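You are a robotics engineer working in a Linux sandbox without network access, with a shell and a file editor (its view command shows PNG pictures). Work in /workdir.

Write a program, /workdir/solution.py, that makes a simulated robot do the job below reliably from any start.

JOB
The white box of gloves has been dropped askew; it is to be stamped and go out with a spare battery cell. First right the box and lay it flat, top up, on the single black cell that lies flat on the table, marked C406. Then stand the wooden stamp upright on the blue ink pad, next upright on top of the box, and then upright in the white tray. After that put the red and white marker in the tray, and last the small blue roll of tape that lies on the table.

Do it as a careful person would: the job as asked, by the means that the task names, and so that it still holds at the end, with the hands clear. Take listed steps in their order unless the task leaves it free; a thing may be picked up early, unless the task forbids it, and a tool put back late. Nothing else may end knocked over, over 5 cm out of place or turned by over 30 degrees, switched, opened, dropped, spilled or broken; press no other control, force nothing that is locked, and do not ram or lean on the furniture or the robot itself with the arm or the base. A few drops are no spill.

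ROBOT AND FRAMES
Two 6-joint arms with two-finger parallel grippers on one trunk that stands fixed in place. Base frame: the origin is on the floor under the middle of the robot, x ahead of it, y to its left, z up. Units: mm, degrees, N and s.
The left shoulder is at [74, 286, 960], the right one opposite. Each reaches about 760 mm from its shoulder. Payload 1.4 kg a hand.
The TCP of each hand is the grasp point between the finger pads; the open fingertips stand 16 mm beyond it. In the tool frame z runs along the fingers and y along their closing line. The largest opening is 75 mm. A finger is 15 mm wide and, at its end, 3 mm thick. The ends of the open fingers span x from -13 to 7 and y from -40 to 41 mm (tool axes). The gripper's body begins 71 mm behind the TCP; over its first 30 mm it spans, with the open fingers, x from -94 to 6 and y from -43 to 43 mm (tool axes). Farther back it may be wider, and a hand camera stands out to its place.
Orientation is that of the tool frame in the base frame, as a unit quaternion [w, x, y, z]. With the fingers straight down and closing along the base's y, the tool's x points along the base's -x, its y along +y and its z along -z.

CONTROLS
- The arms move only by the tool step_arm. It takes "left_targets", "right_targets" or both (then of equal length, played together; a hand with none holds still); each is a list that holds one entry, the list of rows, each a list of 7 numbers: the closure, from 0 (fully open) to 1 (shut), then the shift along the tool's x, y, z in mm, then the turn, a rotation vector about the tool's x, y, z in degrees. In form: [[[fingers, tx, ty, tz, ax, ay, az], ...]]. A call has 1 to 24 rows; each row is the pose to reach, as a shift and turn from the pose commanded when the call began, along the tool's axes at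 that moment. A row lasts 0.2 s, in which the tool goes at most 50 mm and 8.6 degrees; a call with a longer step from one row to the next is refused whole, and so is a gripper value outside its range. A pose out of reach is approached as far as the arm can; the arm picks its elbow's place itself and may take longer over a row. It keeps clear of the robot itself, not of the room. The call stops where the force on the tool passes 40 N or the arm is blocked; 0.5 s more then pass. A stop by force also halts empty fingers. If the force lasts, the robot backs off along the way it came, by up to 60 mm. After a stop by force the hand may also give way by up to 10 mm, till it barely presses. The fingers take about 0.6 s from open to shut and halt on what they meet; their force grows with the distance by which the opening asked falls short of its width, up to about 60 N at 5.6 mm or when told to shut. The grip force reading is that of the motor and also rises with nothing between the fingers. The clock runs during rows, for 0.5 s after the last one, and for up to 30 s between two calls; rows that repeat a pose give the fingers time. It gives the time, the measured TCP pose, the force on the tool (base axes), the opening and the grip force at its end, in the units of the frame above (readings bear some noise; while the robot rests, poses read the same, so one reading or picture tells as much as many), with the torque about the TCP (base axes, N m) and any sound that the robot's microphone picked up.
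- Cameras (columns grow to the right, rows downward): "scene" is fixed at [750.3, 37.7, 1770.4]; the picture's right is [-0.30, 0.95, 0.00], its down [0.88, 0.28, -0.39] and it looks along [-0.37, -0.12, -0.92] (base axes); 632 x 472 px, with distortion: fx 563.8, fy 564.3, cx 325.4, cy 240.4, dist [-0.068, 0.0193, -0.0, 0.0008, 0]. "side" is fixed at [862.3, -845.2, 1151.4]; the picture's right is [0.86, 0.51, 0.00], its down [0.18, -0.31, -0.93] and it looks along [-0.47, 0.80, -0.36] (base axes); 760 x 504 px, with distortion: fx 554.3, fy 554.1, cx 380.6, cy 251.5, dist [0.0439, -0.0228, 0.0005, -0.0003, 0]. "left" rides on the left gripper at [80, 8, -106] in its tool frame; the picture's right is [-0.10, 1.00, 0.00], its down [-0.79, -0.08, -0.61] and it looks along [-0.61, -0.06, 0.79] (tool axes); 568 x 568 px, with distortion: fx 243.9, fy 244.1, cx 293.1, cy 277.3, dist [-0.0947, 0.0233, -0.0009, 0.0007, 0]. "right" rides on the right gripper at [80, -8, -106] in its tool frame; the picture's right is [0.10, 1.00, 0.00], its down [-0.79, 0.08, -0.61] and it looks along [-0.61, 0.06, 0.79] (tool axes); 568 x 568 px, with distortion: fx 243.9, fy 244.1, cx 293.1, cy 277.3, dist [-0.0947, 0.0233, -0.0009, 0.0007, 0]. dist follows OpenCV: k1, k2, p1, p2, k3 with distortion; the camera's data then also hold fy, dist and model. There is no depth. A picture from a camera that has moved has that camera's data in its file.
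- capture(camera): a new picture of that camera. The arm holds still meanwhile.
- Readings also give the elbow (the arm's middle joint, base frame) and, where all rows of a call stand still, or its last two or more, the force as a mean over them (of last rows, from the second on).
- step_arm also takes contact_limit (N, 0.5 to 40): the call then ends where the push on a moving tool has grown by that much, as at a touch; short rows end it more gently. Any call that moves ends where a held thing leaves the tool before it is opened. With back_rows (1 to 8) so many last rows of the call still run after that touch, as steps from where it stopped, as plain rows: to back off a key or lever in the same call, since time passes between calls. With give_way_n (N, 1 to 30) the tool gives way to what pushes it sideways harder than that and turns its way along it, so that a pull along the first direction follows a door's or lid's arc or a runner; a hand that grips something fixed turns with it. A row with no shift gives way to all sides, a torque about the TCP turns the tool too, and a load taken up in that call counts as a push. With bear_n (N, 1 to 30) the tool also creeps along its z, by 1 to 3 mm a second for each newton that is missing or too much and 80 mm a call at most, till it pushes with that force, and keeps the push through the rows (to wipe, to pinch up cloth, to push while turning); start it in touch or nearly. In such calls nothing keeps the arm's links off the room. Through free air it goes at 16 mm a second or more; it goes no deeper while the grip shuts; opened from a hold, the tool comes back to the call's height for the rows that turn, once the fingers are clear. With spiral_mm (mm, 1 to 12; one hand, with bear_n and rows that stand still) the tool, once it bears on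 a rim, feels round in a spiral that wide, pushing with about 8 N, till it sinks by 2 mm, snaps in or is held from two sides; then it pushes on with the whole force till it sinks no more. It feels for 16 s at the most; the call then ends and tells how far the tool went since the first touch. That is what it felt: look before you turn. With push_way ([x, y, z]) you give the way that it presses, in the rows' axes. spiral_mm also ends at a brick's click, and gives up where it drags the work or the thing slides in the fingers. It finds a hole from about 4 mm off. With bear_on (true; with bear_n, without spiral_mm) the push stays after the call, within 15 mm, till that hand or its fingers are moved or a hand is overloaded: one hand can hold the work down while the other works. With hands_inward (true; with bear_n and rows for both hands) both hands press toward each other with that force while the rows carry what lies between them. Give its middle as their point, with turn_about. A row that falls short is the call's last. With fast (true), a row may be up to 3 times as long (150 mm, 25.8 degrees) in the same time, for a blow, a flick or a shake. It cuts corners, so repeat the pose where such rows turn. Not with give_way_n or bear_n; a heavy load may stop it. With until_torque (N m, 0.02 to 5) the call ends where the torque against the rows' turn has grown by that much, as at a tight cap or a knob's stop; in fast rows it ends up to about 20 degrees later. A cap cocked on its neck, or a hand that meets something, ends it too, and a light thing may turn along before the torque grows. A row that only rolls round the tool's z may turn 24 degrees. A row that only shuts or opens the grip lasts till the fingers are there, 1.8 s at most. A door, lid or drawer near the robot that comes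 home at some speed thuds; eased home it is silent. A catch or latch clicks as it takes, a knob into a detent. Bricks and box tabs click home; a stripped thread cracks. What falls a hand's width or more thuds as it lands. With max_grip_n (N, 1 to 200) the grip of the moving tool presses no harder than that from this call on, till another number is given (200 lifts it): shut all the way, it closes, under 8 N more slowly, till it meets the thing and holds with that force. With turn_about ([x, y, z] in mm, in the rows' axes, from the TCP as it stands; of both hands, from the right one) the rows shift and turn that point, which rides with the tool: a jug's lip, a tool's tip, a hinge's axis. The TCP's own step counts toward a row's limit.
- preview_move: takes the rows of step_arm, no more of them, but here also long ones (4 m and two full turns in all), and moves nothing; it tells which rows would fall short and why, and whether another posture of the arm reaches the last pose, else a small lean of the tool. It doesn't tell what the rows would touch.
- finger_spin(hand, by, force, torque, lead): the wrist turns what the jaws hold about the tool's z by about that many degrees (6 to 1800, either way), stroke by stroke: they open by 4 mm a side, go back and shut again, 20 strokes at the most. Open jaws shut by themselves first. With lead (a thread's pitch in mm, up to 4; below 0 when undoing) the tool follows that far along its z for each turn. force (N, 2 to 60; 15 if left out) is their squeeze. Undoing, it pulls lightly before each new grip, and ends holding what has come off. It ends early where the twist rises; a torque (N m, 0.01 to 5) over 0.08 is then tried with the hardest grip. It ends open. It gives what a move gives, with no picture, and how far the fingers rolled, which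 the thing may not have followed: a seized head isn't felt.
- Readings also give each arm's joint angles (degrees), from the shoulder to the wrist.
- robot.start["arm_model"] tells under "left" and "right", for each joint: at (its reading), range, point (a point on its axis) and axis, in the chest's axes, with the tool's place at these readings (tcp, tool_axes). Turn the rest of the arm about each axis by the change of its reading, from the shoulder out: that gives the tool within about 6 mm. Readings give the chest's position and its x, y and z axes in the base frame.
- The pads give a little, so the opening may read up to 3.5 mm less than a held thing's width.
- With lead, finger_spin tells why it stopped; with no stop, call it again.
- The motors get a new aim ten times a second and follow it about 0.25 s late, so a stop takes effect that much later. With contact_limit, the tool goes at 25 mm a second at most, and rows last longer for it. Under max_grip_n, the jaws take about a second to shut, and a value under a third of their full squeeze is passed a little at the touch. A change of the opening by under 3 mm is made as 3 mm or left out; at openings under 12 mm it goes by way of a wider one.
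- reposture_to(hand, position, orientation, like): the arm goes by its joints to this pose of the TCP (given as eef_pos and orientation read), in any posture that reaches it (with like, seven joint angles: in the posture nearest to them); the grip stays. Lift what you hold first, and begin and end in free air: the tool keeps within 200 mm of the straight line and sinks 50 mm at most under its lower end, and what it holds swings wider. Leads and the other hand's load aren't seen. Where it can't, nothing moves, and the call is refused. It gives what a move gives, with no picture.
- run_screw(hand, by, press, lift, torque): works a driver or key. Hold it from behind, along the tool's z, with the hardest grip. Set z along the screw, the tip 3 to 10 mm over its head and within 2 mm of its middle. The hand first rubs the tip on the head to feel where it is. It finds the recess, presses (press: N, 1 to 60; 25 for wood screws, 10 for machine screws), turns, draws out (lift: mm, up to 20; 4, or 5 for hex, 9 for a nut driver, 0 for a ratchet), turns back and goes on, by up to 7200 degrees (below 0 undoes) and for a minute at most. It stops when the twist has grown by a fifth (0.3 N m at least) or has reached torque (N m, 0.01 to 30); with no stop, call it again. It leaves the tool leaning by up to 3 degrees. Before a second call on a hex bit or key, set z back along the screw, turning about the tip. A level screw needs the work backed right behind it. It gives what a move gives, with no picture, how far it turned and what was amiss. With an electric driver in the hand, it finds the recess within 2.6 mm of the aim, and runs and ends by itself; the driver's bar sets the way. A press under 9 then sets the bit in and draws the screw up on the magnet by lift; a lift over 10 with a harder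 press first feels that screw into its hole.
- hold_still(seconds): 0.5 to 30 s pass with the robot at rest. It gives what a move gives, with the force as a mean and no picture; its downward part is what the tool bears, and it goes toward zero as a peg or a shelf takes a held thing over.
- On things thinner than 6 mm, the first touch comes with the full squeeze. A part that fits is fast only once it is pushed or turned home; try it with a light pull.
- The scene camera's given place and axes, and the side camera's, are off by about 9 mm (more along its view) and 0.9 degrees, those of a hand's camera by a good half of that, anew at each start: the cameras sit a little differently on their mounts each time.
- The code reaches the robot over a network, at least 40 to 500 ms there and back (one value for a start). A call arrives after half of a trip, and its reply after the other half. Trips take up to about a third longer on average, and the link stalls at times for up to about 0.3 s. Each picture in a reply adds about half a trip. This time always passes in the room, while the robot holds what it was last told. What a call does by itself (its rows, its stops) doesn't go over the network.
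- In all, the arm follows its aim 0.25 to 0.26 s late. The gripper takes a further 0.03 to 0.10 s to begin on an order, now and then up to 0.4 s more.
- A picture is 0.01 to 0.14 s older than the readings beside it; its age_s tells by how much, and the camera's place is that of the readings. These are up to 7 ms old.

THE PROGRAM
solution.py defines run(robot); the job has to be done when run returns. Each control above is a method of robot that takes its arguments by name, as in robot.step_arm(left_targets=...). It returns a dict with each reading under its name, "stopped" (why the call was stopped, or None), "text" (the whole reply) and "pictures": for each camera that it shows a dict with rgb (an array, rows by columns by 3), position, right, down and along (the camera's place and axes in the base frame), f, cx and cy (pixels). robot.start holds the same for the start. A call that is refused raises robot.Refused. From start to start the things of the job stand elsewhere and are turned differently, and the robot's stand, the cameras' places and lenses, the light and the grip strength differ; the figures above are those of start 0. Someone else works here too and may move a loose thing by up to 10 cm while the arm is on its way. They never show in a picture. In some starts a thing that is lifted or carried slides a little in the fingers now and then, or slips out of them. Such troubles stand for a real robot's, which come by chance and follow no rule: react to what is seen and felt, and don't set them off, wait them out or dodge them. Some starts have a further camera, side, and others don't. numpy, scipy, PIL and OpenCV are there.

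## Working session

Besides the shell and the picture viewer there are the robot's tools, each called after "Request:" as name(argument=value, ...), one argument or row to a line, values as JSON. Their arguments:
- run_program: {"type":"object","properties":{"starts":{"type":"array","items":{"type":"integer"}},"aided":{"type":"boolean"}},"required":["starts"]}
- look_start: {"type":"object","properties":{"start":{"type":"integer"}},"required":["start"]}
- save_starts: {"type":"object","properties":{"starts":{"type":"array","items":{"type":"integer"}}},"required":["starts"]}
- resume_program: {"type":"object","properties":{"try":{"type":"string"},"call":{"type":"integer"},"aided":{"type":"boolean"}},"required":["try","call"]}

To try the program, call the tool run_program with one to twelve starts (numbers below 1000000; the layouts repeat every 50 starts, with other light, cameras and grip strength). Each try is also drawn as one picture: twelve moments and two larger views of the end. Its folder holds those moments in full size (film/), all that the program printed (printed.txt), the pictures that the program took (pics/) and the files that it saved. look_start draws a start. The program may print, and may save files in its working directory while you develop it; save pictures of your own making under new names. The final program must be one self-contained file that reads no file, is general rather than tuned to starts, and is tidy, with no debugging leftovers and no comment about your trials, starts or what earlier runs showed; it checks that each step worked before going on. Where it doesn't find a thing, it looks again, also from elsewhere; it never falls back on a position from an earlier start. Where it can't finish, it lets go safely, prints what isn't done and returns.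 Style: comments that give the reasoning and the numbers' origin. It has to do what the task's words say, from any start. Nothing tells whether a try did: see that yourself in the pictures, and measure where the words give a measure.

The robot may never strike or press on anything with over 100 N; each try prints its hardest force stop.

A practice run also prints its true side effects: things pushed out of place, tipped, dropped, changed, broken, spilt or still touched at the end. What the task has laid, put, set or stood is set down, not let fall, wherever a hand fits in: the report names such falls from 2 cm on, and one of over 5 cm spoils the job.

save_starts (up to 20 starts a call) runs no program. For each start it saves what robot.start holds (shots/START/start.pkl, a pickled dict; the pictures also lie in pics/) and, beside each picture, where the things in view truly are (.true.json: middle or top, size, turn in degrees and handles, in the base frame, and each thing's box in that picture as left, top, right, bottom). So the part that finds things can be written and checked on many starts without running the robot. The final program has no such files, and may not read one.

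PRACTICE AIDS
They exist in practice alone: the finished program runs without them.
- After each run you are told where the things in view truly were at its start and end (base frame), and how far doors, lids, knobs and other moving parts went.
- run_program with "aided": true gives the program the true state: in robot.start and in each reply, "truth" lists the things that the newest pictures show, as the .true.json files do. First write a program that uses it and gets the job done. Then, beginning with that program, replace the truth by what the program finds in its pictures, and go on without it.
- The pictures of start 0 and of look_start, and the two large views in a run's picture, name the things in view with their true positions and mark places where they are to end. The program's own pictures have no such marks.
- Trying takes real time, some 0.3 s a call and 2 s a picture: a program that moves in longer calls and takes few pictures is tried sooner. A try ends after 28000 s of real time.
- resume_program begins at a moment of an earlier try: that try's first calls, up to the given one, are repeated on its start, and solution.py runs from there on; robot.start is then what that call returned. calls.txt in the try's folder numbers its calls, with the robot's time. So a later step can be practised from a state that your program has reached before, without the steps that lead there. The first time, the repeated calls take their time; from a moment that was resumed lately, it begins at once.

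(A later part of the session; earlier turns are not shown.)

```bash
cd /workdir && cat mk.sh && wc -l src/*.py && cat src/p1_geo.py
```

```text
#!/bin/bash
cd /workdir; cat src/p*.py > core.py
if [ "$1" = final ]; then cp core.py solution.py; else (cat core.py; echo "_FAULTS=\"${1:-dict()}\""; cat harness.py) > solution.py; fi
python -c "import ast;ast.parse(open('solution.py').read())"; awk 'length>120{print FILENAME": "FNR" too long"}' src/p*.py
  334 src/p1_geo.py
  525 src/p2_see.py
  347 src/p3_plan.py
  407 src/p4_act.py
 1613 total
"""Lays the box of gloves on the cell, stamps it, and clears the stamp, marker and tape into the tray.

The things are known by shape and colour, and their outlines are fitted to the pictures.
One Kalman filter holds their poses together with the errors of the cameras and of the arms'
readings, so every picture also teaches where the fingers truly are.  Grasps, set-downs and
ways are chosen by trying many of them against a model of the hand and of the table's things.

Units are mm and degrees.  A pose is a 4 x 4 matrix; most functions take whole arrays of them.
"""
import itertools

import cv2
import numpy as np
from scipy.spatial import ConvexHull
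from scipy.spatial.transform import Rotation

X, Y, Z = np.eye(3)


# ---------------------------------------------------------------- poses

def shift(p):
    p = np.asarray(p, float)
    T = np.zeros(p.shape[:-1] + (4, 4)) + np.eye(4)
    T[..., :3, 3] = p
    return T


def turn(axis, degrees=1.):
    """The turn by the rotation vector axis * degrees (Rodrigues' formula)."""
    v = np.radians(np.asarray(axis, float) * np.asarray(degrees, float)[..., None])
    a = np.linalg.norm(v, axis=-1)[..., None, None] / np.pi
    K = np.cross(np.eye(3), v[..., None, :])
    T = shift(0 * v)
    T[..., :3, :3] += np.sinc(a) * K + np.sinc(a / 2) ** 2 / 2 * (K @ K)
    return T


def inverse(T):
    out = shift(-(T[..., None, :3, 3] @ T[..., :3, :3])[..., 0, :])
    out[..., :3, :3] = np.swapaxes(T[..., :3, :3], -1, -2)
    return out


def carry(T, points):
    """Points given in the frame T, in T's parent frame."""
    return points @ np.swapaxes(T[..., :3, :3], -1, -2) + T[..., None, :3, 3]


def nudge(T, step):
    """T shifted by step[:3] and turned about its own origin by step[3:], both in the parent's axes."""
    step = np.asarray(step, float)
    out = turn(step[..., 3:]) @ T
    out[..., :3, 3] = T[..., :3, 3] + step[..., :3]
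    return out


def between(A, B):
    """The step for which nudge(A, step) is B."""
    return np.r_[B[:3, 3] - A[:3, 3], Rotation.from_matrix(B[:3, :3] @ A[:3, :3].T).as_rotvec(degrees=True)]


def length(v):
    return np.linalg.norm(v, axis=-1)


def unit(v):
    return v / np.maximum(length(v), 1e-9)[..., None]


def grid(*axes):
    """Every combination of the axes' values, one in a row."""
    return np.array(list(itertools.product(*axes)), float)


def heading(T):
    return np.degrees(np.arctan2(T[..., 1, 0], T[..., 0, 0]))


def lean(T):
    """The angle between the frame's z and the vertical."""
    return np.degrees(np.arccos(np.clip(T[..., 2, 2], -1, 1)))


# ---------------------------------------------------------------- the arms

# The links and joint ranges are those of robot.start["arm_model"]; the left arm mirrors the right.
SIDE = {'right': 1, 'left': -1}
UPPER_ARM, FOREARM, WRIST_LINK = 264., np.hypot(245, 60), 74.
ELBOW_OFFSET = np.degrees(np.arctan2(60, 245))
TCP_FROM_WRIST = np.array([44., 0, 166.3])
JOINT_MIN = np.array([-148., -88, 2, -88, 2, -118])
JOINT_MAX = np.array([173., 118, 175, 88, 178, 118])
# How the joints' readings trail their aims: degrees for friction, and for each millimetre of the box's lever.
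FRICTION = np.array([.25, .8, .25, .3, .3, .35])
SOFTNESS = np.array([0, .0031, .0032, .024, .021, .025])
AHEAD = turn(Y, 90)     # fingers pointing ahead, closing along y, camera below


def arm_base(side):
    return np.array([60., -300. * side, 960.])


def forward(side, q):
    """The tool's pose at joint angles q, and the shoulder, elbow and two wrist points."""
    q = np.moveaxis(np.asarray(q, float), -1, 0)
    swivel = turn(Z, side * q[0])
    points = [arm_base(side) + 20 * swivel[..., :3, 0]]
    for link, angle in ((UPPER_ARM, q[1]), (FOREARM, q[1] + q[2] - ELBOW_OFFSET), (WRIST_LINK, q[1] + q[2] + q[3])):
        angle = np.radians(angle)[..., None]
        points.append(points[-1] + link * (swivel[..., :3, 0] * np.sin(angle) + Z * np.cos(angle)))
    wrist = swivel @ turn(Y, q[1] + q[2] + q[3] - 90) @ turn(Z, side * (90 - q[4])) @ turn(X, side * q[5])
    return shift(points[-1]) @ wrist @ AHEAD @ shift(TCP_FROM_WRIST), points


def joints_for(side, T):
    """The joint angles for the tool pose T; a pose too far away comes out with the elbow straight."""
    wrist = T[..., :3, 3] - T[..., :3, :3] @ TCP_FROM_WRIST - arm_base(side)
    swivel = np.degrees(np.arctan2(wrist[..., 1], wrist[..., 0]))
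    M = turn(Z, -swivel) @ T @ AHEAD.T
    pitch = np.arctan2(-M[..., 2, 0], M[..., 0, 0])
    out = length(wrist[..., :2]) - 20 - WRIST_LINK * np.cos(pitch)
    up = wrist[..., 2] + WRIST_LINK * np.sin(pitch)
    bend = np.arccos(np.clip((out ** 2 + up ** 2 - UPPER_ARM ** 2 - FOREARM ** 2) / (2 * UPPER_ARM * FOREARM), -1, 1))
    shoulder = np.degrees(np.arctan2(out, up) - np.arctan2(FOREARM * np.sin(bend), UPPER_ARM + FOREARM * np.cos(bend)))
    elbow = np.degrees(bend) + ELBOW_OFFSET
    yaw = np.degrees(np.arcsin(np.clip(M[..., 1, 0], -1, 1)))
    roll = np.degrees(np.arctan2(-M[..., 1, 2], M[..., 1, 1]))
    return np.stack([side * swivel, shoulder, elbow, np.degrees(pitch) + 90 - shoulder - elbow,
                     90 - side * yaw, side * roll], -1)


def joint_room(q):
    """Degrees to the nearest joint limit.  The last 14 degrees of elbow bend give only 4 mm of
    reach, so they don't count, and the rest counts half."""
    return np.minimum(np.minimum(q - JOINT_MIN, JOINT_MAX - q).min(-1), (q[..., 2] - ELBOW_OFFSET - 14) / 2)


def raised(side, q, height):
    """The joint angles for the tool that much higher, and drawn in as far as it takes to keep the elbow bent."""
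    inward = -np.arange(0, 200, 5)[:, None] * turn(Z, side * q[0])[:3, 0]
    higher = joints_for(side, shift(height * Z + inward) @ forward(side, q)[0])
    return np.clip(higher[np.argmax(higher[:, 2] > min(q[2], 40) - 1)], JOINT_MIN + 3, JOINT_MAX - 3)


def bending(side, q, hold):
    """The degrees by which the box's weight pulls the joints down; `hold` is the tool's pose in its frame."""
    boxes = forward(side, q[..., None, :] + np.eye(7, 6, -1))[0] @ inverse(hold)[..., None, :, :]
    heights = (boxes @ [0, 0, 33, 1])[..., 2]
    return SOFTNESS * np.degrees(heights[..., :1] - heights[..., 1:])


def tool_pose(hand, reply):
    """The TCP's pose as a reply reads it."""
    T = shift(reply[hand + '_eef_pos'])
    T[:3, :3] = Rotation.from_quat(np.roll(reply[hand + '_orientation'], -1)).as_matrix()
    return T


# A finger is a pointed plate with a straight edge at x = 8.  Rows: z, the x of its slanting edge,
# its thickness; measured in the hand cameras' pictures.
FINGER = np.array([[16.5, 5, .5], [13.8, -1, 1.2], [10.3, -7.5, 2.5], [-.4, -17.5, 4.3], [-13, -24.7, 6.5],
                   [-32, -37.5, 14.5], [-41, -50, 18.5], [-52, -80, 23.3], [-58, -94, 23.5], [-70, -94, 24]])


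def _finger_points():
    """Points on a finger's edges and across its back, so close that no corner passes between them."""
    along = np.r_[0, np.cumsum(length(np.diff(FINGER[:, :2], axis=0)))]
    points = []
    for z, edge, thick in np.array([np.interp(np.linspace(0, along[-1], 21), along, c) for c in FINGER.T]).T:
        points += [(edge, 0, z), (8, 0, z)] + [(x, thick, z) for x in np.linspace(edge, 8, int((8 - edge) / 22) + 2)]
    return np.array(points)


FINGER_POINTS = _finger_points()


def arm_balls(side, q):
    """Balls (centres, radii) that cover the gripper's body, its motor and camera, the wrist and the arm."""
    T, (shoulder, elbow, wrist, last) = forward(side, q)
    body = np.vstack([np.c_[grid((-80, -56, -32, -8), (-29, 0, 29), [-86]), np.full(12, 17)],
                      [(-44, 0, z, 32) for z in (-112, -135, -158, -180)], [(-82, y, -107, 20) for y in (-8, 8)],
                      [(x, -8 * side, -118, 9) for x in (0, 16, 32, 48, 64)], [(88, -8 * side, -116, 19)]])
    across = turn(Z, side * np.asarray(q)[..., 0])[..., :3, 1]
    motor = np.cross(unit(last - wrist), across)      # the wrist's yaw motor stands out this way
    arm = [last + 62 * motor, (last + wrist) / 2 + 20 * motor, wrist]
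    arm += [a + (b - a) * k for a, b in ((wrist, elbow), (elbow, shoulder)) for k in np.arange(1, 7) / 6]
    return np.concatenate([carry(T, body[:, :3]), np.stack(arm, -2)], -2), np.r_[body[:, 3], np.full(len(arm), 39)]


# ---------------------------------------------------------------- shapes

# What sets an outline's inside off from its outside.  MAYBE is added to it where the outline may be missing.
WOOD, RED, BLUE, LIGHT, DARK, ANY, WHITE, NO_WOOD, NO_BLUE, MAYBE = range(10)


def cuboid(xs, ys, zs):
    return grid(xs, ys, zs)


def lathe(profile, sides=16):
    """Corner points of a round body about z; the profile lists (z, radius)."""
    a = np.arange(sides) * 2 * np.pi / sides
    return np.vstack([np.c_[r * np.cos(a), r * np.sin(a), np.full(sides, z)] for z, r in profile])


class Solid:
    """A convex body: its corners and the planes that bound it."""

    def __init__(self, corners):
        self.corners = np.asarray(corners, float)
        self.planes = np.unique(ConvexHull(self.corners).equations.round(4), axis=0)

    def entry(self, eye, points):
        """At which fraction of the way from the eye to each point the ray enters (inf: it misses)."""
        height = self.planes[:, :3] @ eye + self.planes[:, 3]
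        sink = (eye - points) @ self.planes[:, :3].T
        t = height / np.where(abs(sink) < 1e-9, 1e-9, sink)
        enter, leave = np.where(sink > -1e-9, t, 0).max(1), np.where(sink > -1e-9, np.inf, t).min(1)
        return np.where(enter < leave, enter, np.inf)


def outline(corners, tone, face=None):
    """Samples, at most 5 mm apart, along the edges of a convex body.

    A sample shows when exactly one of the two planes beside it faces the camera, that is on the
    silhouette.  With a face (given by its normal) only that face's edges are taken, and they show
    whenever it does.  Columns: point, direction, both planes, length, tone.
    """
    corners = np.asarray(corners, float)
    hull = ConvexHull(corners)
    rows = []
    for i, k in np.ndindex(hull.neighbors.shape):
        j = hull.neighbors[i, k]
        one, other = hull.equations[i], hull.equations[j]
        if one[:3] @ other[:3] > .9999 or (j < i if face is None else one[:3] @ face < .99):
            continue
        a, b = corners[np.delete(hull.simplices[i], k)]
        n = int(np.ceil(length(b - a) / 5))
        rows += [np.r_[a + (b - a) * (m + .5) / n, unit(np.cross(one[:3], other[:3])), one,
                       other if face is None else [0, 0, 0, -1], length(b - a) / n, tone] for m in range(n)]
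    return np.array(rows)


class Shape:
    """A kind of thing: solids to keep clear of, and outlines to look for.  Its origin is the middle of its foot.

    period: the turn about the vertical after which it looks the same.
    plain: all of one colour, so that no edge shows where it overlaps itself.
    pitch: how closely a search has to try it; thin lines need a fine one.
    falls: the turns into the other ways in which it can lie or lean.
    twins: the steps to other poses in which much of it looks the same.
    """

    def __init__(self, solids, outlines, period=180, plain=False, pitch=12, falls=(), twins=()):
        self.solids = [Solid(s) for s in solids]
        self.corners = np.vstack(solids)
        self.edges = np.vstack(outlines)
        self.period, self.plain, self.pitch = period, plain, pitch
        self.rests, self.twins = [np.eye(4)], [np.eye(4), *twins]
        for T in falls:
            low, high = (limit(carry(T, self.corners), 0) for limit in (np.min, np.max))
            self.rests.append(shift(-np.r_[(low + high)[:2] / 2, low[2]]) @ T)


def _shapes():
    """The sizes are the things' own, taken from close pictures."""
    box = cuboid((-107, 107), (-61, 61), (0, 66))
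    label = cuboid((-95.5, 95.5), (-61, 61), (13, 52.6))      # printed on one of its long sides
    cell = cuboid((-91, 91), (-58, 58), (0, 45))       # its terminals stand 6 mm out of one long side
    tray = cuboid((-100, 100), (-75, 75), (0, 40))
    walls = [cuboid((-100, 100), (s * 70, s * 75), (0, 40)) for s in (-1, 1)]
    walls += [cuboid((s * 95, s * 100), (-75, 75), (0, 40)) for s in (-1, 1)]
    # The pad's origin is under the ink; its open lid lies flat on the +y side.
    ink, case, lid = (cuboid((-51, 51), (-32, 32), (0, 14.5)), cuboid((-54, 54), (-35.5, 36), (0, 16)),
                      cuboid((-54, 54), (36, 108), (0, 9)))
    foot = cuboid((-30.4, 30.4), (-14.2, 14.2), (6, 16))     # the wood less its rounded edges; the rubber is under it
    wood, sticker = outline(foot, WOOD), cuboid((-25.2, 25.2), (-16, 16), (5.6, 15))      # on one of its long sides
    wood[(wood[:, 2] < 7) & (abs(wood[:, 0]) < 25), 15] += MAYBE
    neck = lathe([(16, 8.4), (37, 6.8)], 12)
    knob = lathe([(37, 6.8), (55, 13.8), (60.5, 15.4), (69, 14.4), (74.5, 9), (78, 1.5)], 18)
    cap, barrel, plug = (carry(shift(8.8 * Z) @ turn(Y, 90), lathe([(a, r), (b, r)], 14))
                         for a, b, r in ((20, 66.8, 8.6), (-60.2, 18.7, 8.6), (-68.1, -60.2, 8.3)))
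    tape, core = lathe([(0, 31), (19, 31)], 24), lathe([(0, 20.5), (19, 20.5)], 24)
    # The console is found by its red stop button and the end of the panel around it; the rest is seldom in view.
    button, panel = lathe([(69, 16), (75, 17), (78, 15)]), outline(cuboid((-51, 90), (-29, 319), (0, 42)), LIGHT, Z)
    console = [cuboid((-54, 93), (-33, 323), (0, 42)), cuboid((-18, 70), (-47, -33), (0, 6)),
               lathe([(42, 21), (79, 21)], 8), cuboid((-20, 25), (35, 300), (42, 72))]
    return {
        'box': Shape([box], [outline(box, WHITE, Z), outline(box, ANY)]
                     + [outline(label, MAYBE + DARK, face) for face in (Y, -Y)],
                     falls=turn([Y, Y, X + Y, X - Y, X, X], [14, 21, 15, 15, 24, 36])),     # off the cell or the tray
        'pad': Shape([case, lid], [outline(ink, BLUE, Z), outline(np.vstack([case, lid]), DARK)], 360),
        'stamp': Shape([foot, neck, knob], [outline(neck, WOOD), outline(knob, WOOD), wood]
                       + [outline(sticker, MAYBE + NO_WOOD, face) for face in (Y, -Y)], plain=True,
                       falls=[turn(X, 90), turn(Y, 106)]),
        'marker': Shape([cap, barrel, plug], [outline(cap, RED), outline(barrel, LIGHT), outline(plug, RED)], 360,
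                        falls=[turn(Y, 20), turn(Y, -20)],        # with one end on the tray's rim
                        twins=[shift(-41.5 * X) @ turn(Z, 180)]),       # end for end, about the barrel's middle
        'tape': Shape([tape], [outline(tape, BLUE), outline(core, NO_BLUE, Z)], 1, falls=turn(Y, [35, 60, 90])),
        'console': Shape(console, [outline(button, RED), panel[panel[:, 1] < 60]], 360),
        'cell': Shape([cell * [1, 1.09, 1]], [outline(cell, DARK), outline(cell, MAYBE + DARK, Z)]),
        'tray': Shape(walls, [outline(tray, LIGHT, Z), outline(tray * [.965, .952, 1], MAYBE + DARK, Z)], pitch=5),
    }


def _finger_shape(sign):
    """A finger, with its origin on its inner face level with the TCP; in parts, as its back is hollow."""
    parts = [np.array([(x, sign * y, z) for z, edge, thick in rows for x, y in ((8, 0), (8, thick), (edge, 0))])
             for rows in (FINGER[:5], FINGER[4:6], FINGER[5:8], FINGER[7:])]
    edges = np.vstack([outline(part, DARK) for part in parts[:2]])
    return Shape(parts, [edges[abs(edges[:, 5]) > .4]], plain=True)     # only the edges that run along it


TABLE_Z = 720.
SHAPES = _shapes()
THINGS = list(SHAPES)
FINGERS = [(hand, sign) for hand in SIDE for sign in (-1, 1)]
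PALM = Solid(cuboid((-94, 9), (-45, 45), (-101, -59)))      # the gripper's body with the fingers' slides
SHAPES.update({finger: _finger_shape(finger[1]) for finger in FINGERS})
# The console is bolted to the table, so the table's near right corner and the cell fixture with its hoses
# have their places in its frame.
TABLE_CORNER = np.array([-305, -850])
FIXTURE = [Solid(cuboid((190, 600), (-1100, -530), (0, 85))), Solid(cuboid((240, 600), (-1100, -440), (0, 330))),
           Solid(cuboid((285, 600), (-440, -340), (0, 330)))]
# What a thing may come to rest on besides the table: half the length and width of the surface, and its height.
RESTS_ON = {'box': {'tray': (100, 75, 40), 'cell': (91, 58, 45)},
            'stamp': {'tray': (100, 75, 3), 'pad': (55, 36, 14), 'cell': (91, 58, 45), 'box': (107, 61, 66)},
            'marker': {'tray': (100, 75, 3)}, 'tape': {'tray': (100, 75, 3)}}
SMALL = ['stamp', 'marker', 'tape']


def rest_height(name, goal):
    return 0 if goal == 'free spot' else RESTS_ON[name][goal][2]
```

```bash
cd /workdir && cat src/p2_see.py
```

```text
# ---------------------------------------------------------------- pictures

def camera_pose(picture):
    T = shift(picture['position'])
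    u, _, v = np.linalg.svd(np.array([picture['right'], picture['down'], picture['along']], float).T)
    T[:3, :3] = u @ v
    return T


class Picture:
    """A camera's picture as maps of how wooden, red, blue, light and dark each spot is."""

    def __init__(self, camera, data):
        self.camera = camera
        self.given = camera_pose(data)
        self.focal = np.array([data['f'], data.get('fy', data['f'])])
        self.centre = np.array([data['cx'], data['cy']])
        self.lens = np.asarray(data.get('dist', np.zeros(5)), float)
        self.size = np.array(data['rgb'].shape[1::-1])
        # Logarithms turn light and colour cast into offsets.  Most of any view is grey, so the
        # median colour is the cast.  The 10 added keeps the grain of dark spots down.
        r, g, b = np.moveaxis(np.log(cv2.GaussianBlur(data['rgb'].astype('f4'), (0, 0), .7) + 10), 2, 0)
        warm, cold, light = r - g - np.median(r - g), b - g - np.median(b - g), (r + g + b) / 3
        colours = [np.minimum(-cold, 3 * warm + .2), warm + cold - .1, np.minimum(cold - warm, 4 * cold + .1)]
        white = np.exp(2 * (light - np.percentile(light, 99.5)))       # stresses the brightest things
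        colours = np.maximum(colours, 0)
        self.maps = {0: np.stack([*colours, light, -light, light, white, -colours[WOOD], -colours[BLUE]])}

    def project(self, points):
        """Pixels of points given in the camera's frame."""
        xy = points[..., :2] / np.maximum(points[..., 2:], 1)
        rr = np.minimum((xy ** 2).sum(-1, keepdims=True), 6)
        k1, k2, p1, p2, k3 = self.lens
        xy = xy * (1 + rr * (k1 + rr * (k2 + rr * k3)) + 2 * (xy @ [p2, p1])[..., None]) + rr * [p2, p1]
        return xy * self.focal + self.centre

    def shows(self, pixels, border=4):
        return ((pixels > border) & (pixels < self.size - 1 - border)).all(-1)

    def contrast(self, pixels, normals, tone, reach):
        """0 to 1: how clearly the tone is stronger at `reach` pixels inside an outline than outside."""
        blur = int(reach / 2)
        if blur not in self.maps:
            self.maps[blur] = np.stack([cv2.GaussianBlur(m, (0, 0), blur) for m in self.maps[0]])
        inside, outside = (np.clip(pixels + s * reach * normals + .5, 0, self.size - 1).astype(int) for s in (-1, 1))
        maps, tone = self.maps[blur], tone % MAYBE
        step = maps[tone, inside[..., 1], inside[..., 0]] - maps[tone, outside[..., 1], outside[..., 0]]
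        return np.tanh(np.where(tone == ANY, abs(step) / 2, np.maximum(step, 0)) / .35)

    def nearest_edges(self, pixels, normals, tone, reach):
        """For each outline sample, the pixels along its normal to the best edge within reach, and that edge's
        clearness from 0 (there is none) to 1."""
        along = np.arange(-reach - 1.5, reach + 1.6, .5)
        u, v = np.moveaxis(pixels[:, None] + along[:, None] * normals[:, None], 2, 0).astype('f4')
        profile = np.zeros(u.shape)
        for t in np.unique(tone):
            profile[tone == t] = cv2.remap(self.maps[0][t % MAYBE], u[tone == t], v[tone == t], cv2.INTER_CUBIC,
                                           borderMode=cv2.BORDER_REPLICATE)
        drop = profile[:, :-4] - profile[:, 4:]
        drop = np.where((tone == ANY)[:, None], abs(drop), drop)
        before, here, after, along = drop[:, :-2], drop[:, 1:-1], drop[:, 2:], along[3:-3]
        # 0.06 is about three times the grain of the noisiest camera.
        merit = np.where((here > .06) & (here >= before) & (here >= after),
                         np.minimum(here, .4) * np.exp(-.5 * (along / reach) ** 2), 0)
        best = np.arange(len(merit)), merit.argmax(1)
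        fine = (before - after)[best] / np.minimum((before + after - 2 * here)[best], -1e-6) / 4
        return np.where(merit[best] > 0, along[best[1]] + fine, 0), (merit[best] > 0) * np.minimum(here[best] / .15, 1)


class Outline:
    """Outline samples of a shape as a camera would see them, for one pose or many (in the camera's frame)."""

    def __init__(self, picture, edges, T):
        eye = inverse(T)[..., :, 3]
        self.points, self.tone = edges[:, :3], edges[:, 15].astype(int)
        seen = carry(T, self.points)
        self.pixels = picture.project(seen)
        tangent = picture.project(carry(T, self.points + edges[:, 3:6])) - self.pixels
        # Which of the two planes faces the camera tells on which side of the edge the outside is.
        self.sense = 1. * (eye @ edges[:, 6:10].T > 0) - (eye @ edges[:, 10:14].T > 0)
        stretch = length(tangent) + 1e-9
        self.normals = tangent[..., ::-1] * [-1, 1] * (self.sense / stretch)[..., None]
        self.span = abs(self.sense) * edges[:, 14] * stretch      # pixels of edge that a sample stands for
        self.framed = picture.shows(self.pixels) & (seen[..., 2] > 40)


# ---------------------------------------------------------------- what is where

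# Standard deviations, as steps for nudge() where they have six entries.
FIXED_CAMERA_ERROR = [7, 7, 14, .9, .9, .9]       # the brief: 9 mm, more along the view, and 0.9 degrees
MOUNT_ERROR = [3.5, 3.5, 7, .4, .4, .4]              # a good half of that for the hands' cameras
JOINT_ERROR = [.7, .7, .7, 3, 3, 3]               # the wrist's joints make most of the hand's 2 to 6 degrees
BASE_ERROR = [5, 5, 5]
POSTURE_ERROR = np.array([2.5, 2.5, 2.5, .6, .6, .6])   # what these leave over; it is new after 30 degrees of travel
LOADED_ERROR = np.array([4, 4, 6, 2, 2, 1])        # the same with the box's weight bending the arm
LYING = [12, 12, .5, .3, .3, 8]                   # a thing that rests on something level
LOOSE = [12, 12, 10, 6, 6, 8]                     # a thing that may lean
JUST_SET_DOWN = [4, 4, 1, .5, .5, 3]              # opening fingers may push it a little
GRIPPED = [1.5, 1, 1.5, 2, 2, 1.5]                # in the tool's frame, just after the fingers have shut
SLID = np.array([6, 1.5, 6, 2, 8, 2])             # a thing can slide and pivot between the pads
CREEP = [.4, .4, 0, 0, 0, .2]                     # allowed from picture to picture, so that no fit is final
FOUND, SURE = .58, .75                            # shares of an outline on its edges; clutter gives up to 0.5
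REACH = 760                                       # from either arm's foot, as the brief has it


def scattered(shape, poses, scores, distance):
    """The best 20 poses in their order, without those whose middle is within this distance of a better one's."""
    middles, kept = carry(poses, shape.corners.mean(0)[None])[:, 0], []
    for k in np.argsort(-scores)[:600]:
        if len(kept) < 20 and (length(middles[kept] - middles[k]) > distance).all():
            kept.append(k)
    return poses[kept]


class World:
    """A Kalman filter over the things' poses and the errors of cameras and arms.

    self.x holds all corrections and self.P their covariance.  Methods that take x accept a stack
    of them, which gives the derivatives in one call.
    """

    def __init__(self, start):
        errors = {name: LYING for name in THINGS}
        errors['scene'] = FIXED_CAMERA_ERROR
        for hand in SIDE:
            errors.update({(hand, 'mount'): MOUNT_ERROR, (hand, 'joints'): JOINT_ERROR,
                           (hand, 'base'): BASE_ERROR, (hand, 'posture'): POSTURE_ERROR})
        ends = np.cumsum([len(e) for e in errors.values()])
        self.slot = {key: slice(end - len(errors[key]), end) for key, end in zip(errors, ends)}
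        self.P = np.diag(np.concatenate(list(errors.values())) ** 2.)
        self.x = np.zeros(len(self.P))
        self.anchor = {}    # thing -> the pose that its correction applies to; in the tool's frame while it is held
        self.holder = {}    # thing -> hand
        self.trust = dict.fromkeys(THINGS, 0.)      # how well the last pictures bore a thing's pose out, as a support
        self.troubles = []  # (hand, tool pose) of the grasps and set-downs that went wrong
        self.free_spot = None       # the pose of the place on the table that is chosen for putting a thing aside
        self.mount = {hand: inverse(tool_pose(hand, start)) @ camera_pose(start['pictures'][hand]) for hand in SIDE}
        self.q = {hand: joints_for(SIDE[hand], tool_pose(hand, start)) for hand in SIDE}
        self.opening = {hand: start[hand + '_grip_width'] for hand in SIDE}
        self.random = np.random.default_rng(0)

    # -- the state

    def read(self, reply):
        for hand in SIDE:
            self.arm_at(hand, tool_pose(hand, reply))
            self.opening[hand] = reply[hand + '_grip_width']

    def arm_at(self, hand, T):
        q = joints_for(SIDE[hand], T)
        error = LOADED_ERROR if self.holder.get('box') == hand else POSTURE_ERROR
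        self.fade((hand, 'posture'), error, np.exp(-length(q - self.q[hand]) / 30))
        self.q[hand] = q

    def fade(self, key, error, keep=0.):
        """Forgets a correction, all but the share `keep`."""
        s = self.slot[key]
        self.x[s] *= keep
        self.P[s] *= keep
        self.P[:, s] *= keep
        self.P[s, s] += np.diag(np.square(error) * (1 - keep ** 2))

    def loosen(self, key, error):
        self.P[self.slot[key], self.slot[key]] += np.diag(np.square(error))

    def put(self, name, T, error=None, holder=None):
        """Takes the thing to be at T, give or take the error, and to be in that hand or in none."""
        self.holder[name] = holder
        self.anchor[name] = inverse(self.tool(holder)) @ T if holder else T
        self.fade(name, error or (LYING if lean(T) < 3 else LOOSE))

    def part(self, key, x):
        return (self.x if x is None else x)[..., self.slot[key]]

    def tool(self, hand, x=None):
        """Where the tool truly is."""
        T = forward(SIDE[hand], self.q[hand] + self.part((hand, 'joints'), x))[0]
        return nudge(shift(self.part((hand, 'base'), x)) @ T, self.part((hand, 'posture'), x))

    def reading_for(self, hand, T, here=False):
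        """The joint readings that bring the tool truly to T; `here` if T is close to where it is now."""
        if here:
            T = nudge(T, -self.part((hand, 'posture'), None))
        return joints_for(SIDE[hand], shift(-self.part((hand, 'base'), None)) @ T) - self.part((hand, 'joints'), None)

    def pose(self, name, x=None):
        if name == 'free spot':
            return self.free_spot
        if name in FINGERS:
            hand, sign = name
            return self.tool(hand, x) @ shift(sign * self.opening[hand] / 2 * Y)
        if self.holder[name]:
            return self.tool(self.holder[name], x) @ nudge(np.eye(4), self.part(name, x)) @ self.anchor[name]
        return nudge(self.anchor[name], self.part(name, x))

    def camera(self, picture, x=None):
        hand = picture.camera
        if hand in SIDE:
            return self.tool(hand, x) @ self.mount[hand] @ nudge(np.eye(4), self.part((hand, 'mount'), x))
        return picture.given @ nudge(np.eye(4), self.part(picture.camera, x))

    def lying(self):
        return [name for name in self.anchor if not self.holder[name]]

    def balls(self, hand):
        centres, radii = arm_balls(SIDE[hand], self.q[hand] + self.part((hand, 'joints'), None))
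        return centres + self.part((hand, 'base'), None), radii

    # -- fitting outlines

    def unhidden(self, name, eye, points, tone):
        """Which of the points just outside a thing's outline the eye sees past the robot and the things."""
        free = np.ones(len(points), bool)
        for other in list(self.anchor) + FINGERS:
            local = carry(inverse(self.pose(other)), np.vstack([eye, points]))
            for solid in SHAPES[other].solids if other != name or SHAPES[name].plain else ():
                entry = solid.entry(local[0], local[1:])
                if other == name:
                    free &= np.isinf(entry) | (tone == MAYBE + NO_WOOD)
                else:
                    free &= (1 - entry) * length(points - eye) < 4
        rays = unit(points - eye)
        for hand in SIDE:
            local = carry(inverse(self.tool(hand)), np.vstack([eye, points]))
            free &= PALM.entry(local[0], local[1:]) > 1
            centres, radii = self.balls(hand)
            depth = rays @ (centres - eye).T
            miss = length(centres - eye) ** 2 - depth ** 2
            free &= ~((miss < radii ** 2) & (depth > 2 * radii) & (depth < length(points - eye)[:, None])).any(1)
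        return free

    def visible_edges(self, picture, name):
        camera, T, shape = self.camera(picture), self.pose(name), SHAPES[name]
        view = Outline(picture, shape.edges, inverse(camera) @ T)
        keep = np.flatnonzero((view.span > 0) & view.framed)
        points, eye = carry(T, view.points[keep]), camera[:3, 3]
        # An edge needs a free view of a few pixels beside it.
        outward = unit(np.cross(points - eye, shape.edges[keep, 3:6] @ T[:3, :3].T)) * view.sense[keep, None]
        pixel = outward * length(points - eye)[:, None] / picture.focal[0]
        free = [self.unhidden(name, eye, points + gap * pixel, view.tone[keep]) for gap in (.4, 2.5)]
        return shape.edges[keep[np.all(free, 0)]]

    def linearise(self, picture, edges):
        """Pixels, normals, tones and spans of the samples, and their pixels' derivatives by the state."""
        trials = self.x + np.vstack([0 * self.x, .01 * np.eye(len(self.x))])
        into_camera = inverse(self.camera(picture, trials))
        columns = []
        for name, rows in edges.items():
            T = into_camera @ self.pose(name, trials)
            view = Outline(picture, rows, T[0])
            pixels = picture.project(carry(T, view.points))
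            columns.append((view.pixels, view.normals, view.tone, view.span,
                            np.moveaxis(pixels[1:] - pixels[0], 0, 2) / .01))
        return [np.concatenate(c) for c in zip(*columns)]

    def coarse_fit(self, picture, edges):
        """Brings the outlines within a few pixels of their edges: a cross-entropy search over the
        eight directions in which the state's uncertainty moves them most."""
        pixels, normals, tone, span, J = self.linearise(picture, edges)
        some = self.random.choice(len(span), 250, p=np.sqrt(span) / np.sqrt(span).sum())
        pixels, normals, tone, J = pixels[some], normals[some], tone[some], J[some]
        root = np.linalg.cholesky(self.P)
        ways = root @ np.linalg.svd((J @ root).reshape(-1, len(root)), full_matrices=False)[2][:8].T
        mean, spread = np.zeros(8), 1.4 ** 2 * np.eye(8)
        for _ in range(12):
            trials = self.random.multivariate_normal(mean, spread, 700)
            moved = np.moveaxis(J @ ways @ trials.T, 2, 0)
            scatter = np.median(length(moved - moved.mean(0)))
            if scatter < 1.2:
                break
            score = picture.contrast(pixels + moved, normals, tone, np.clip(scatter / 2, 2, 8)).mean(1)
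            best = trials[np.argsort(.002 * (trials ** 2).sum(1) - score)[:30]]
            mean, spread = best.mean(0), .8 * np.cov(best.T) + .15 * spread
        self.x = self.x + ways @ mean

    def fit(self, picture, names, start=None):
        """Updates the state from the outlines of these things, beginning at `start` or with a coarse search.

        For each thing of which enough is in view it gives the support, that is the share of the
        outline which lies on an edge of the right tone, and the outline's length in pixels.
        """
        prior = self.x
        self.x = prior if start is None else start
        for reach in (None, 5, 3, 2, 2) if start is None else (3, 2, 2):
            if reach != 2:
                edges = {name: self.visible_edges(picture, name) for name in names}
                edges = {name: rows for name, rows in edges.items() if len(rows) > 7}
            if not edges:
                self.x = prior
                return {}, {}
            if reach is None:
                self.coarse_fit(picture, edges)
                continue
            pixels, normals, tone, span, J = self.linearise(picture, edges)
            J = np.einsum('nk,nkp->np', normals, J)
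            offset, clear = picture.nearest_edges(pixels, normals, tone, reach)
            origin = self.x
            for _ in range(4):
                # Neighbouring samples err alike: 30 pixels of edge count as one measurement, good to 0.7 pixels.
                miss = offset - J @ (self.x - origin)
                weight = clear * span / 30 / .7 ** 2 / (1 + (miss / (reach / 3)) ** 2)
                gain = np.eye(len(prior)) + self.P @ J.T @ (weight[:, None] * J)
                self.x = prior + np.linalg.solve(gain, self.P @ J.T @ (weight * (offset + J @ (origin - prior))))
        P = np.linalg.solve(gain, self.P)
        self.P = (P + P.T) / 2
        owner = np.repeat(np.arange(len(edges)), [len(rows) for rows in edges.values()])
        hit = span * clear * (abs(miss) < 1.5)
        spans, hits = np.bincount(owner, np.where(tone >= MAYBE, hit, span)), np.bincount(owner, hit)
        kept = [(name, k) for k, name in enumerate(edges) if spans[k] > 40]
        return {name: hits[k] / spans[k] for name, k in kept}, {name: spans[k] for name, k in kept}

    # -- searching

    def floor_under(self, name, places):
        """The height on which a thing would rest at these places (x, y)."""
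        z = np.full(len(places), TABLE_Z)
        for other, (a, b, top) in RESTS_ON.get(name, {}).items():
            if other in self.lying():
                T = self.pose(other)
                z = np.maximum(z, (abs((places - T[:2, 3]) @ T[:2, :2]) < (a, b)).all(1) * (T[2, 3] + top))
        return z

    def mask_for(self, picture, name):
        """The pixels that belong to the robot and to other things, except those that this one may rest on."""
        into_camera = inverse(self.camera(picture))
        others = [key for key in list(self.anchor) + FINGERS if key != name and key not in RESTS_ON.get(name, ())]
        bodies = [carry(self.pose(key), solid.corners) for key in others for solid in SHAPES[key].solids]
        ball = lathe([(-.9, .5), (0, 1.05), (.9, .5)], 8)
        bodies += [centre + radius * ball for hand in SIDE for centre, radius in zip(*self.balls(hand))]
        masked = np.zeros(picture.size[::-1], 'u1')
        for corners in bodies:
            seen = carry(into_camera, corners)
            if seen[:, 2].min() > 20:
                cv2.fillConvexPoly(masked, cv2.convexHull(picture.project(seen).round().astype('i4')), 1)
        return cv2.dilate(masked, np.ones((7, 7), 'u1')) > 0

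    def likeness(self, picture, edges, poses, reach, masked):
        """0 to 1 for each pose: how well the outline would fit the picture there."""
        into_camera, scores = inverse(self.camera(picture)), []
        for batch in np.array_split(poses, len(poses) // 300 + 1):
            view = Outline(picture, edges, into_camera @ batch)
            u, v = np.moveaxis(np.clip(view.pixels, 0, picture.size - 1).astype(int), 2, 0)
            open_span = view.span * view.framed * ~masked[v, u]
            seen = (open_span * picture.contrast(view.pixels, view.normals, view.tone, reach)).sum(1)
            # A part that can't be seen counts a third as much as one that is missing.
            scores.append(seen / ((2 * open_span.sum(1) + view.span.sum(1)) / 3 + 1e-6))
        return np.concatenate(scores)

    def search(self, picture, name, near, radius, rest):
        """Up to three poses that fit, the best first; anywhere on the table or within the radius of a place.
        `rest` is the way in which the thing is taken to lie."""
        shape, into_camera, masked = SHAPES[name], inverse(self.camera(picture)), self.mask_for(picture, name)
        places = np.mgrid[200:60 + REACH:shape.pitch, -300 - REACH:300 + REACH:shape.pitch].reshape(2, -1).T
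        places = places[length(abs(places) - arm_base(-1)[:2]) < REACH]       # in front of the robot's shelf
        if near is not None:
            places = places[length(places - near[:2]) < radius]
        if name != 'console' and 'console' in self.anchor:
            local = (places - self.pose('console')[:2, 3]) @ self.pose('console')[:2, :2]
            # The fixture's blue hoses, which hang out of it a little, can look like the tape.
            taken = [((local > solid.corners[0, :2] - 25) & (local < solid.corners[-1, :2] + 25)).all(1)
                     for solid in FIXTURE]
            places = places[(local > TABLE_CORNER).all(1) & ~np.any(taken, 0)]
        places = np.c_[places, self.floor_under(name, places)]
        middles = carry(into_camera, places + [0, 0, shape.edges[0, 2]])
        pixels = picture.project(middles)
        keep = picture.shows(pixels, -20) & (middles[:, 2] > 60)
        if not keep.any():
            return []
        scale = picture.focal[0] / np.median(middles[keep, 2])      # pixels for a millimetre
        tone = int(shape.edges[0, 15])
        if tone in (WOOD, RED, BLUE):
            # Only places with the thing's own colour close by are worth trying.
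            away = cv2.distanceTransform(((picture.maps[0][tone] < .2) | masked).astype('u1'), cv2.DIST_L2, 3)
            u, v = np.clip(pixels, 0, picture.size - 1).astype(int).T
            keep &= away[v, u] * middles[:, 2] / picture.focal[0] < (35 if name in ('marker', 'stamp') else 25)
        if not keep.any():
            return []
        size = length(shape.edges[:, :2]).max()
        step = np.degrees(1.9 * shape.pitch / max(size, 45))
        period = 360 if lean(rest) else shape.period
        poses = (shift(places[keep])[:, None] @ turn(Z, np.arange(0, period, step)) @ rest).reshape(-1, 4, 4)
        scores = self.likeness(picture, shape.edges[::len(shape.edges) // 50], poses,
                               np.clip(.7 * shape.pitch * scale, 1.5, 9), masked)
        # The best few are refined by ever smaller random steps.
        poses = scattered(shape, poses, scores, 1.5 * shape.pitch)
        for step in shape.pitch * np.array([.5, .35, .25, .15, .1]):
            spread = [step, step, 0, 0, 0, np.degrees(step / size) * (period > 1)]
            trials = nudge(poses[:, None], self.random.normal(size=(len(poses), 30, 6)) * spread)
            trials[:, 0] = poses
            scores = self.likeness(picture, shape.edges[::3], trials.reshape(-1, 4, 4), np.clip(step * scale, 1.5, 9),
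                                   masked).reshape(len(poses), -1)
            poses, scores = trials[np.arange(len(poses)), scores.argmax(1)], scores.max(1)
        # Clutter scores about 0.2; so does the tray, as long as the box hides most of it.
        good = scores > (.15 if name == 'tray' else .28)
        return scattered(shape, poses[good], scores[good], 30)[:3]

    # -- taking in a picture

    def saved(self):
        return self.x.copy(), self.P.copy(), dict(self.anchor), dict(self.holder)

    def restore(self, state):
        self.x, self.P, self.anchor, self.holder = state[0].copy(), state[1].copy(), dict(state[2]), dict(state[3])

    def best_fit(self, picture, names, least):
        """Fits several times if need be, as the coarse search can go astray, and gives the supports.
        The update is dropped unless the best support reaches `least`."""
        before = self.saved()
        best = -1, before, {}
        for attempt in range(6):
            support, spans = self.fit(picture, names)
            mean = np.average(list(support.values()), weights=np.sqrt(list(spans.values()))) if support else 0
            if mean > best[0]:
                best = mean, self.saved(), support
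            self.restore(before)
            if best[0] > .75 - .04 * attempt or not support:
                break
        if max(best[2].values(), default=0) < least:
            return {}
        self.restore(best[1])
        return best[2]

    def try_out(self, picture, name, T):
        """The pose and the support that a thing gets if it is fitted from T on, or from a twin of T."""
        before, fits = self.saved(), []
        for twin in SHAPES[name].twins:
            self.put(name, T @ twin)
            support = self.fit(picture, [name], self.x)[0].get(name, 0)
            # A short piece of outline fits anywhere.
            fits.append((self.pose(name), support if self.clearness(picture, name) > .3 else 0))
            self.restore(before)
        return max(fits, key=lambda fit: fit[1])

    def find(self, picture, name, old, everywhere):
        """A pose for the thing that fits clearly better than its old support, or None."""
        near, radius = (None, 0) if everywhere else (self.pose(name)[:3, 3], 50 if old > FOUND else 130)
        rests = SHAPES[name].rests
        if name == 'box' and 'tray' not in self.anchor:
            rests = [shift(40 * Z)]       # it was dropped onto the tray, which it mostly hides
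        if name == 'tray' and everywhere:       # its thin outline would fit too many other edges
            if 'box' not in self.anchor:
                return None
            near, radius = (self.pose('tray')[:3, 3], 130) if name in self.anchor else (self.pose('box')[:3, 3], 70)
        best, needed = None, max(FOUND, old + .2)
        for rest in rests:
            for T in self.search(picture, name, near, radius, rest) if needed < .9 else ():
                T, support = self.try_out(picture, name, T)
                # A later find is less likely, and a fallen thing has more freedom to fit, so they must fit better.
                if support > needed + .1 * (best is not None or lean(rest) > 0):
                    best, needed = T, support
        return best

    def clearness(self, picture, name):
        """The share of a thing's outline that is in view; a plain thing always hides a third of it itself."""
        T, shape = inverse(self.camera(picture)) @ self.pose(name), SHAPES[name]
        seen, whole = (Outline(picture, rows, T).span for rows in (self.visible_edges(picture, name), shape.edges))
        return seen.sum() / max(whole.sum(), 1) * (1.5 if shape.plain else 1)

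    def exposed(self, picture, name, support):
        """Whether the view is so good that a bad fit means that the thing is not there.  A hand's camera
        sees far things too small and flat for that; from the scene camera even a glimpse fits by 0.4 or more."""
        far = length((self.camera(picture) - self.pose(name))[:3, 3]) > (700 if name in ('box', 'cell') else 420)
        if name == 'console' or far and picture.camera in SIDE:
            return False
        return self.clearness(picture, name) > (.25 if picture.camera == 'scene' and support < .4 else .55)

    def follow(self, picture, name):
        """Fits a thing in a hand and gives its support.  It is taken to have slid only if that fits clearly better."""
        before, best = self.saved(), (-1, None)
        for share in (.05, 1, 2.5):
            self.restore(before)
            self.loosen(name, share * SLID)
            support = self.best_fit(picture, [name], .4).get(name, 0)
            if support > best[0] + .15:
                best = support, self.saved()
            if best[0] > SURE:
                break
        self.restore(best[1])
        return best[0]

    def observe(self, picture, seek=()):
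        """Updates everything from one picture, and gives the support of each thing in view.

        A thing that doesn't fit is searched for around its old place, since someone may have moved
        it; the things in `seek` are searched for on the whole table.
        """
        hand = picture.camera
        if hand in SIDE:
            # The picture's own pose is newer than the last reading: the arm may have been settling.
            self.arm_at(hand, picture.given @ inverse(self.mount[hand]))
            self.best_fit(picture, [(hand, -1), (hand, 1)], .5)
        for name in self.lying():
            self.loosen(name, CREEP)
        before = self.saved()
        support = self.best_fit(picture, self.lying(), .65)
        exposed = [name for name in support if self.exposed(picture, name, support[name])]
        moved = {}
        # Where nothing fits a hand's picture, it is not known where its camera is.
        for name in THINGS if support or hand not in SIDE else ():
            old = max(support.get(name, 0), 0 if name in exposed else self.trust[name])
            if not self.holder.get(name) and old < SURE and (name in seek or name in exposed):
                T = self.find(picture, name, old, name in seek)
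                if T is not None:
                    moved[name] = T
                    self.put(name, T)
        misfits = [name for name, share in support.items() if share < .4 and name not in moved]
        if moved or misfits:
            # The wrong outlines may have pulled at the rest, so the picture is taken in anew without them.
            fitted = self.x
            self.restore(before)
            for name, T in moved.items():
                self.put(name, T)
            support.update(self.fit(picture, [name for name in self.lying() if name not in misfits], fitted)[0])
        for name, share in support.items():
            # A glimpse of an outline changes the trust in its place less than a full view.
            if name in moved:
                self.trust[name] = share
            elif name in exposed or share > self.trust[name]:
                self.trust[name] += min(self.clearness(picture, name), .8) * (share - self.trust[name])
        for name in self.anchor:
            if self.holder[name]:
                support[name] = self.follow(picture, name)
        return support
```

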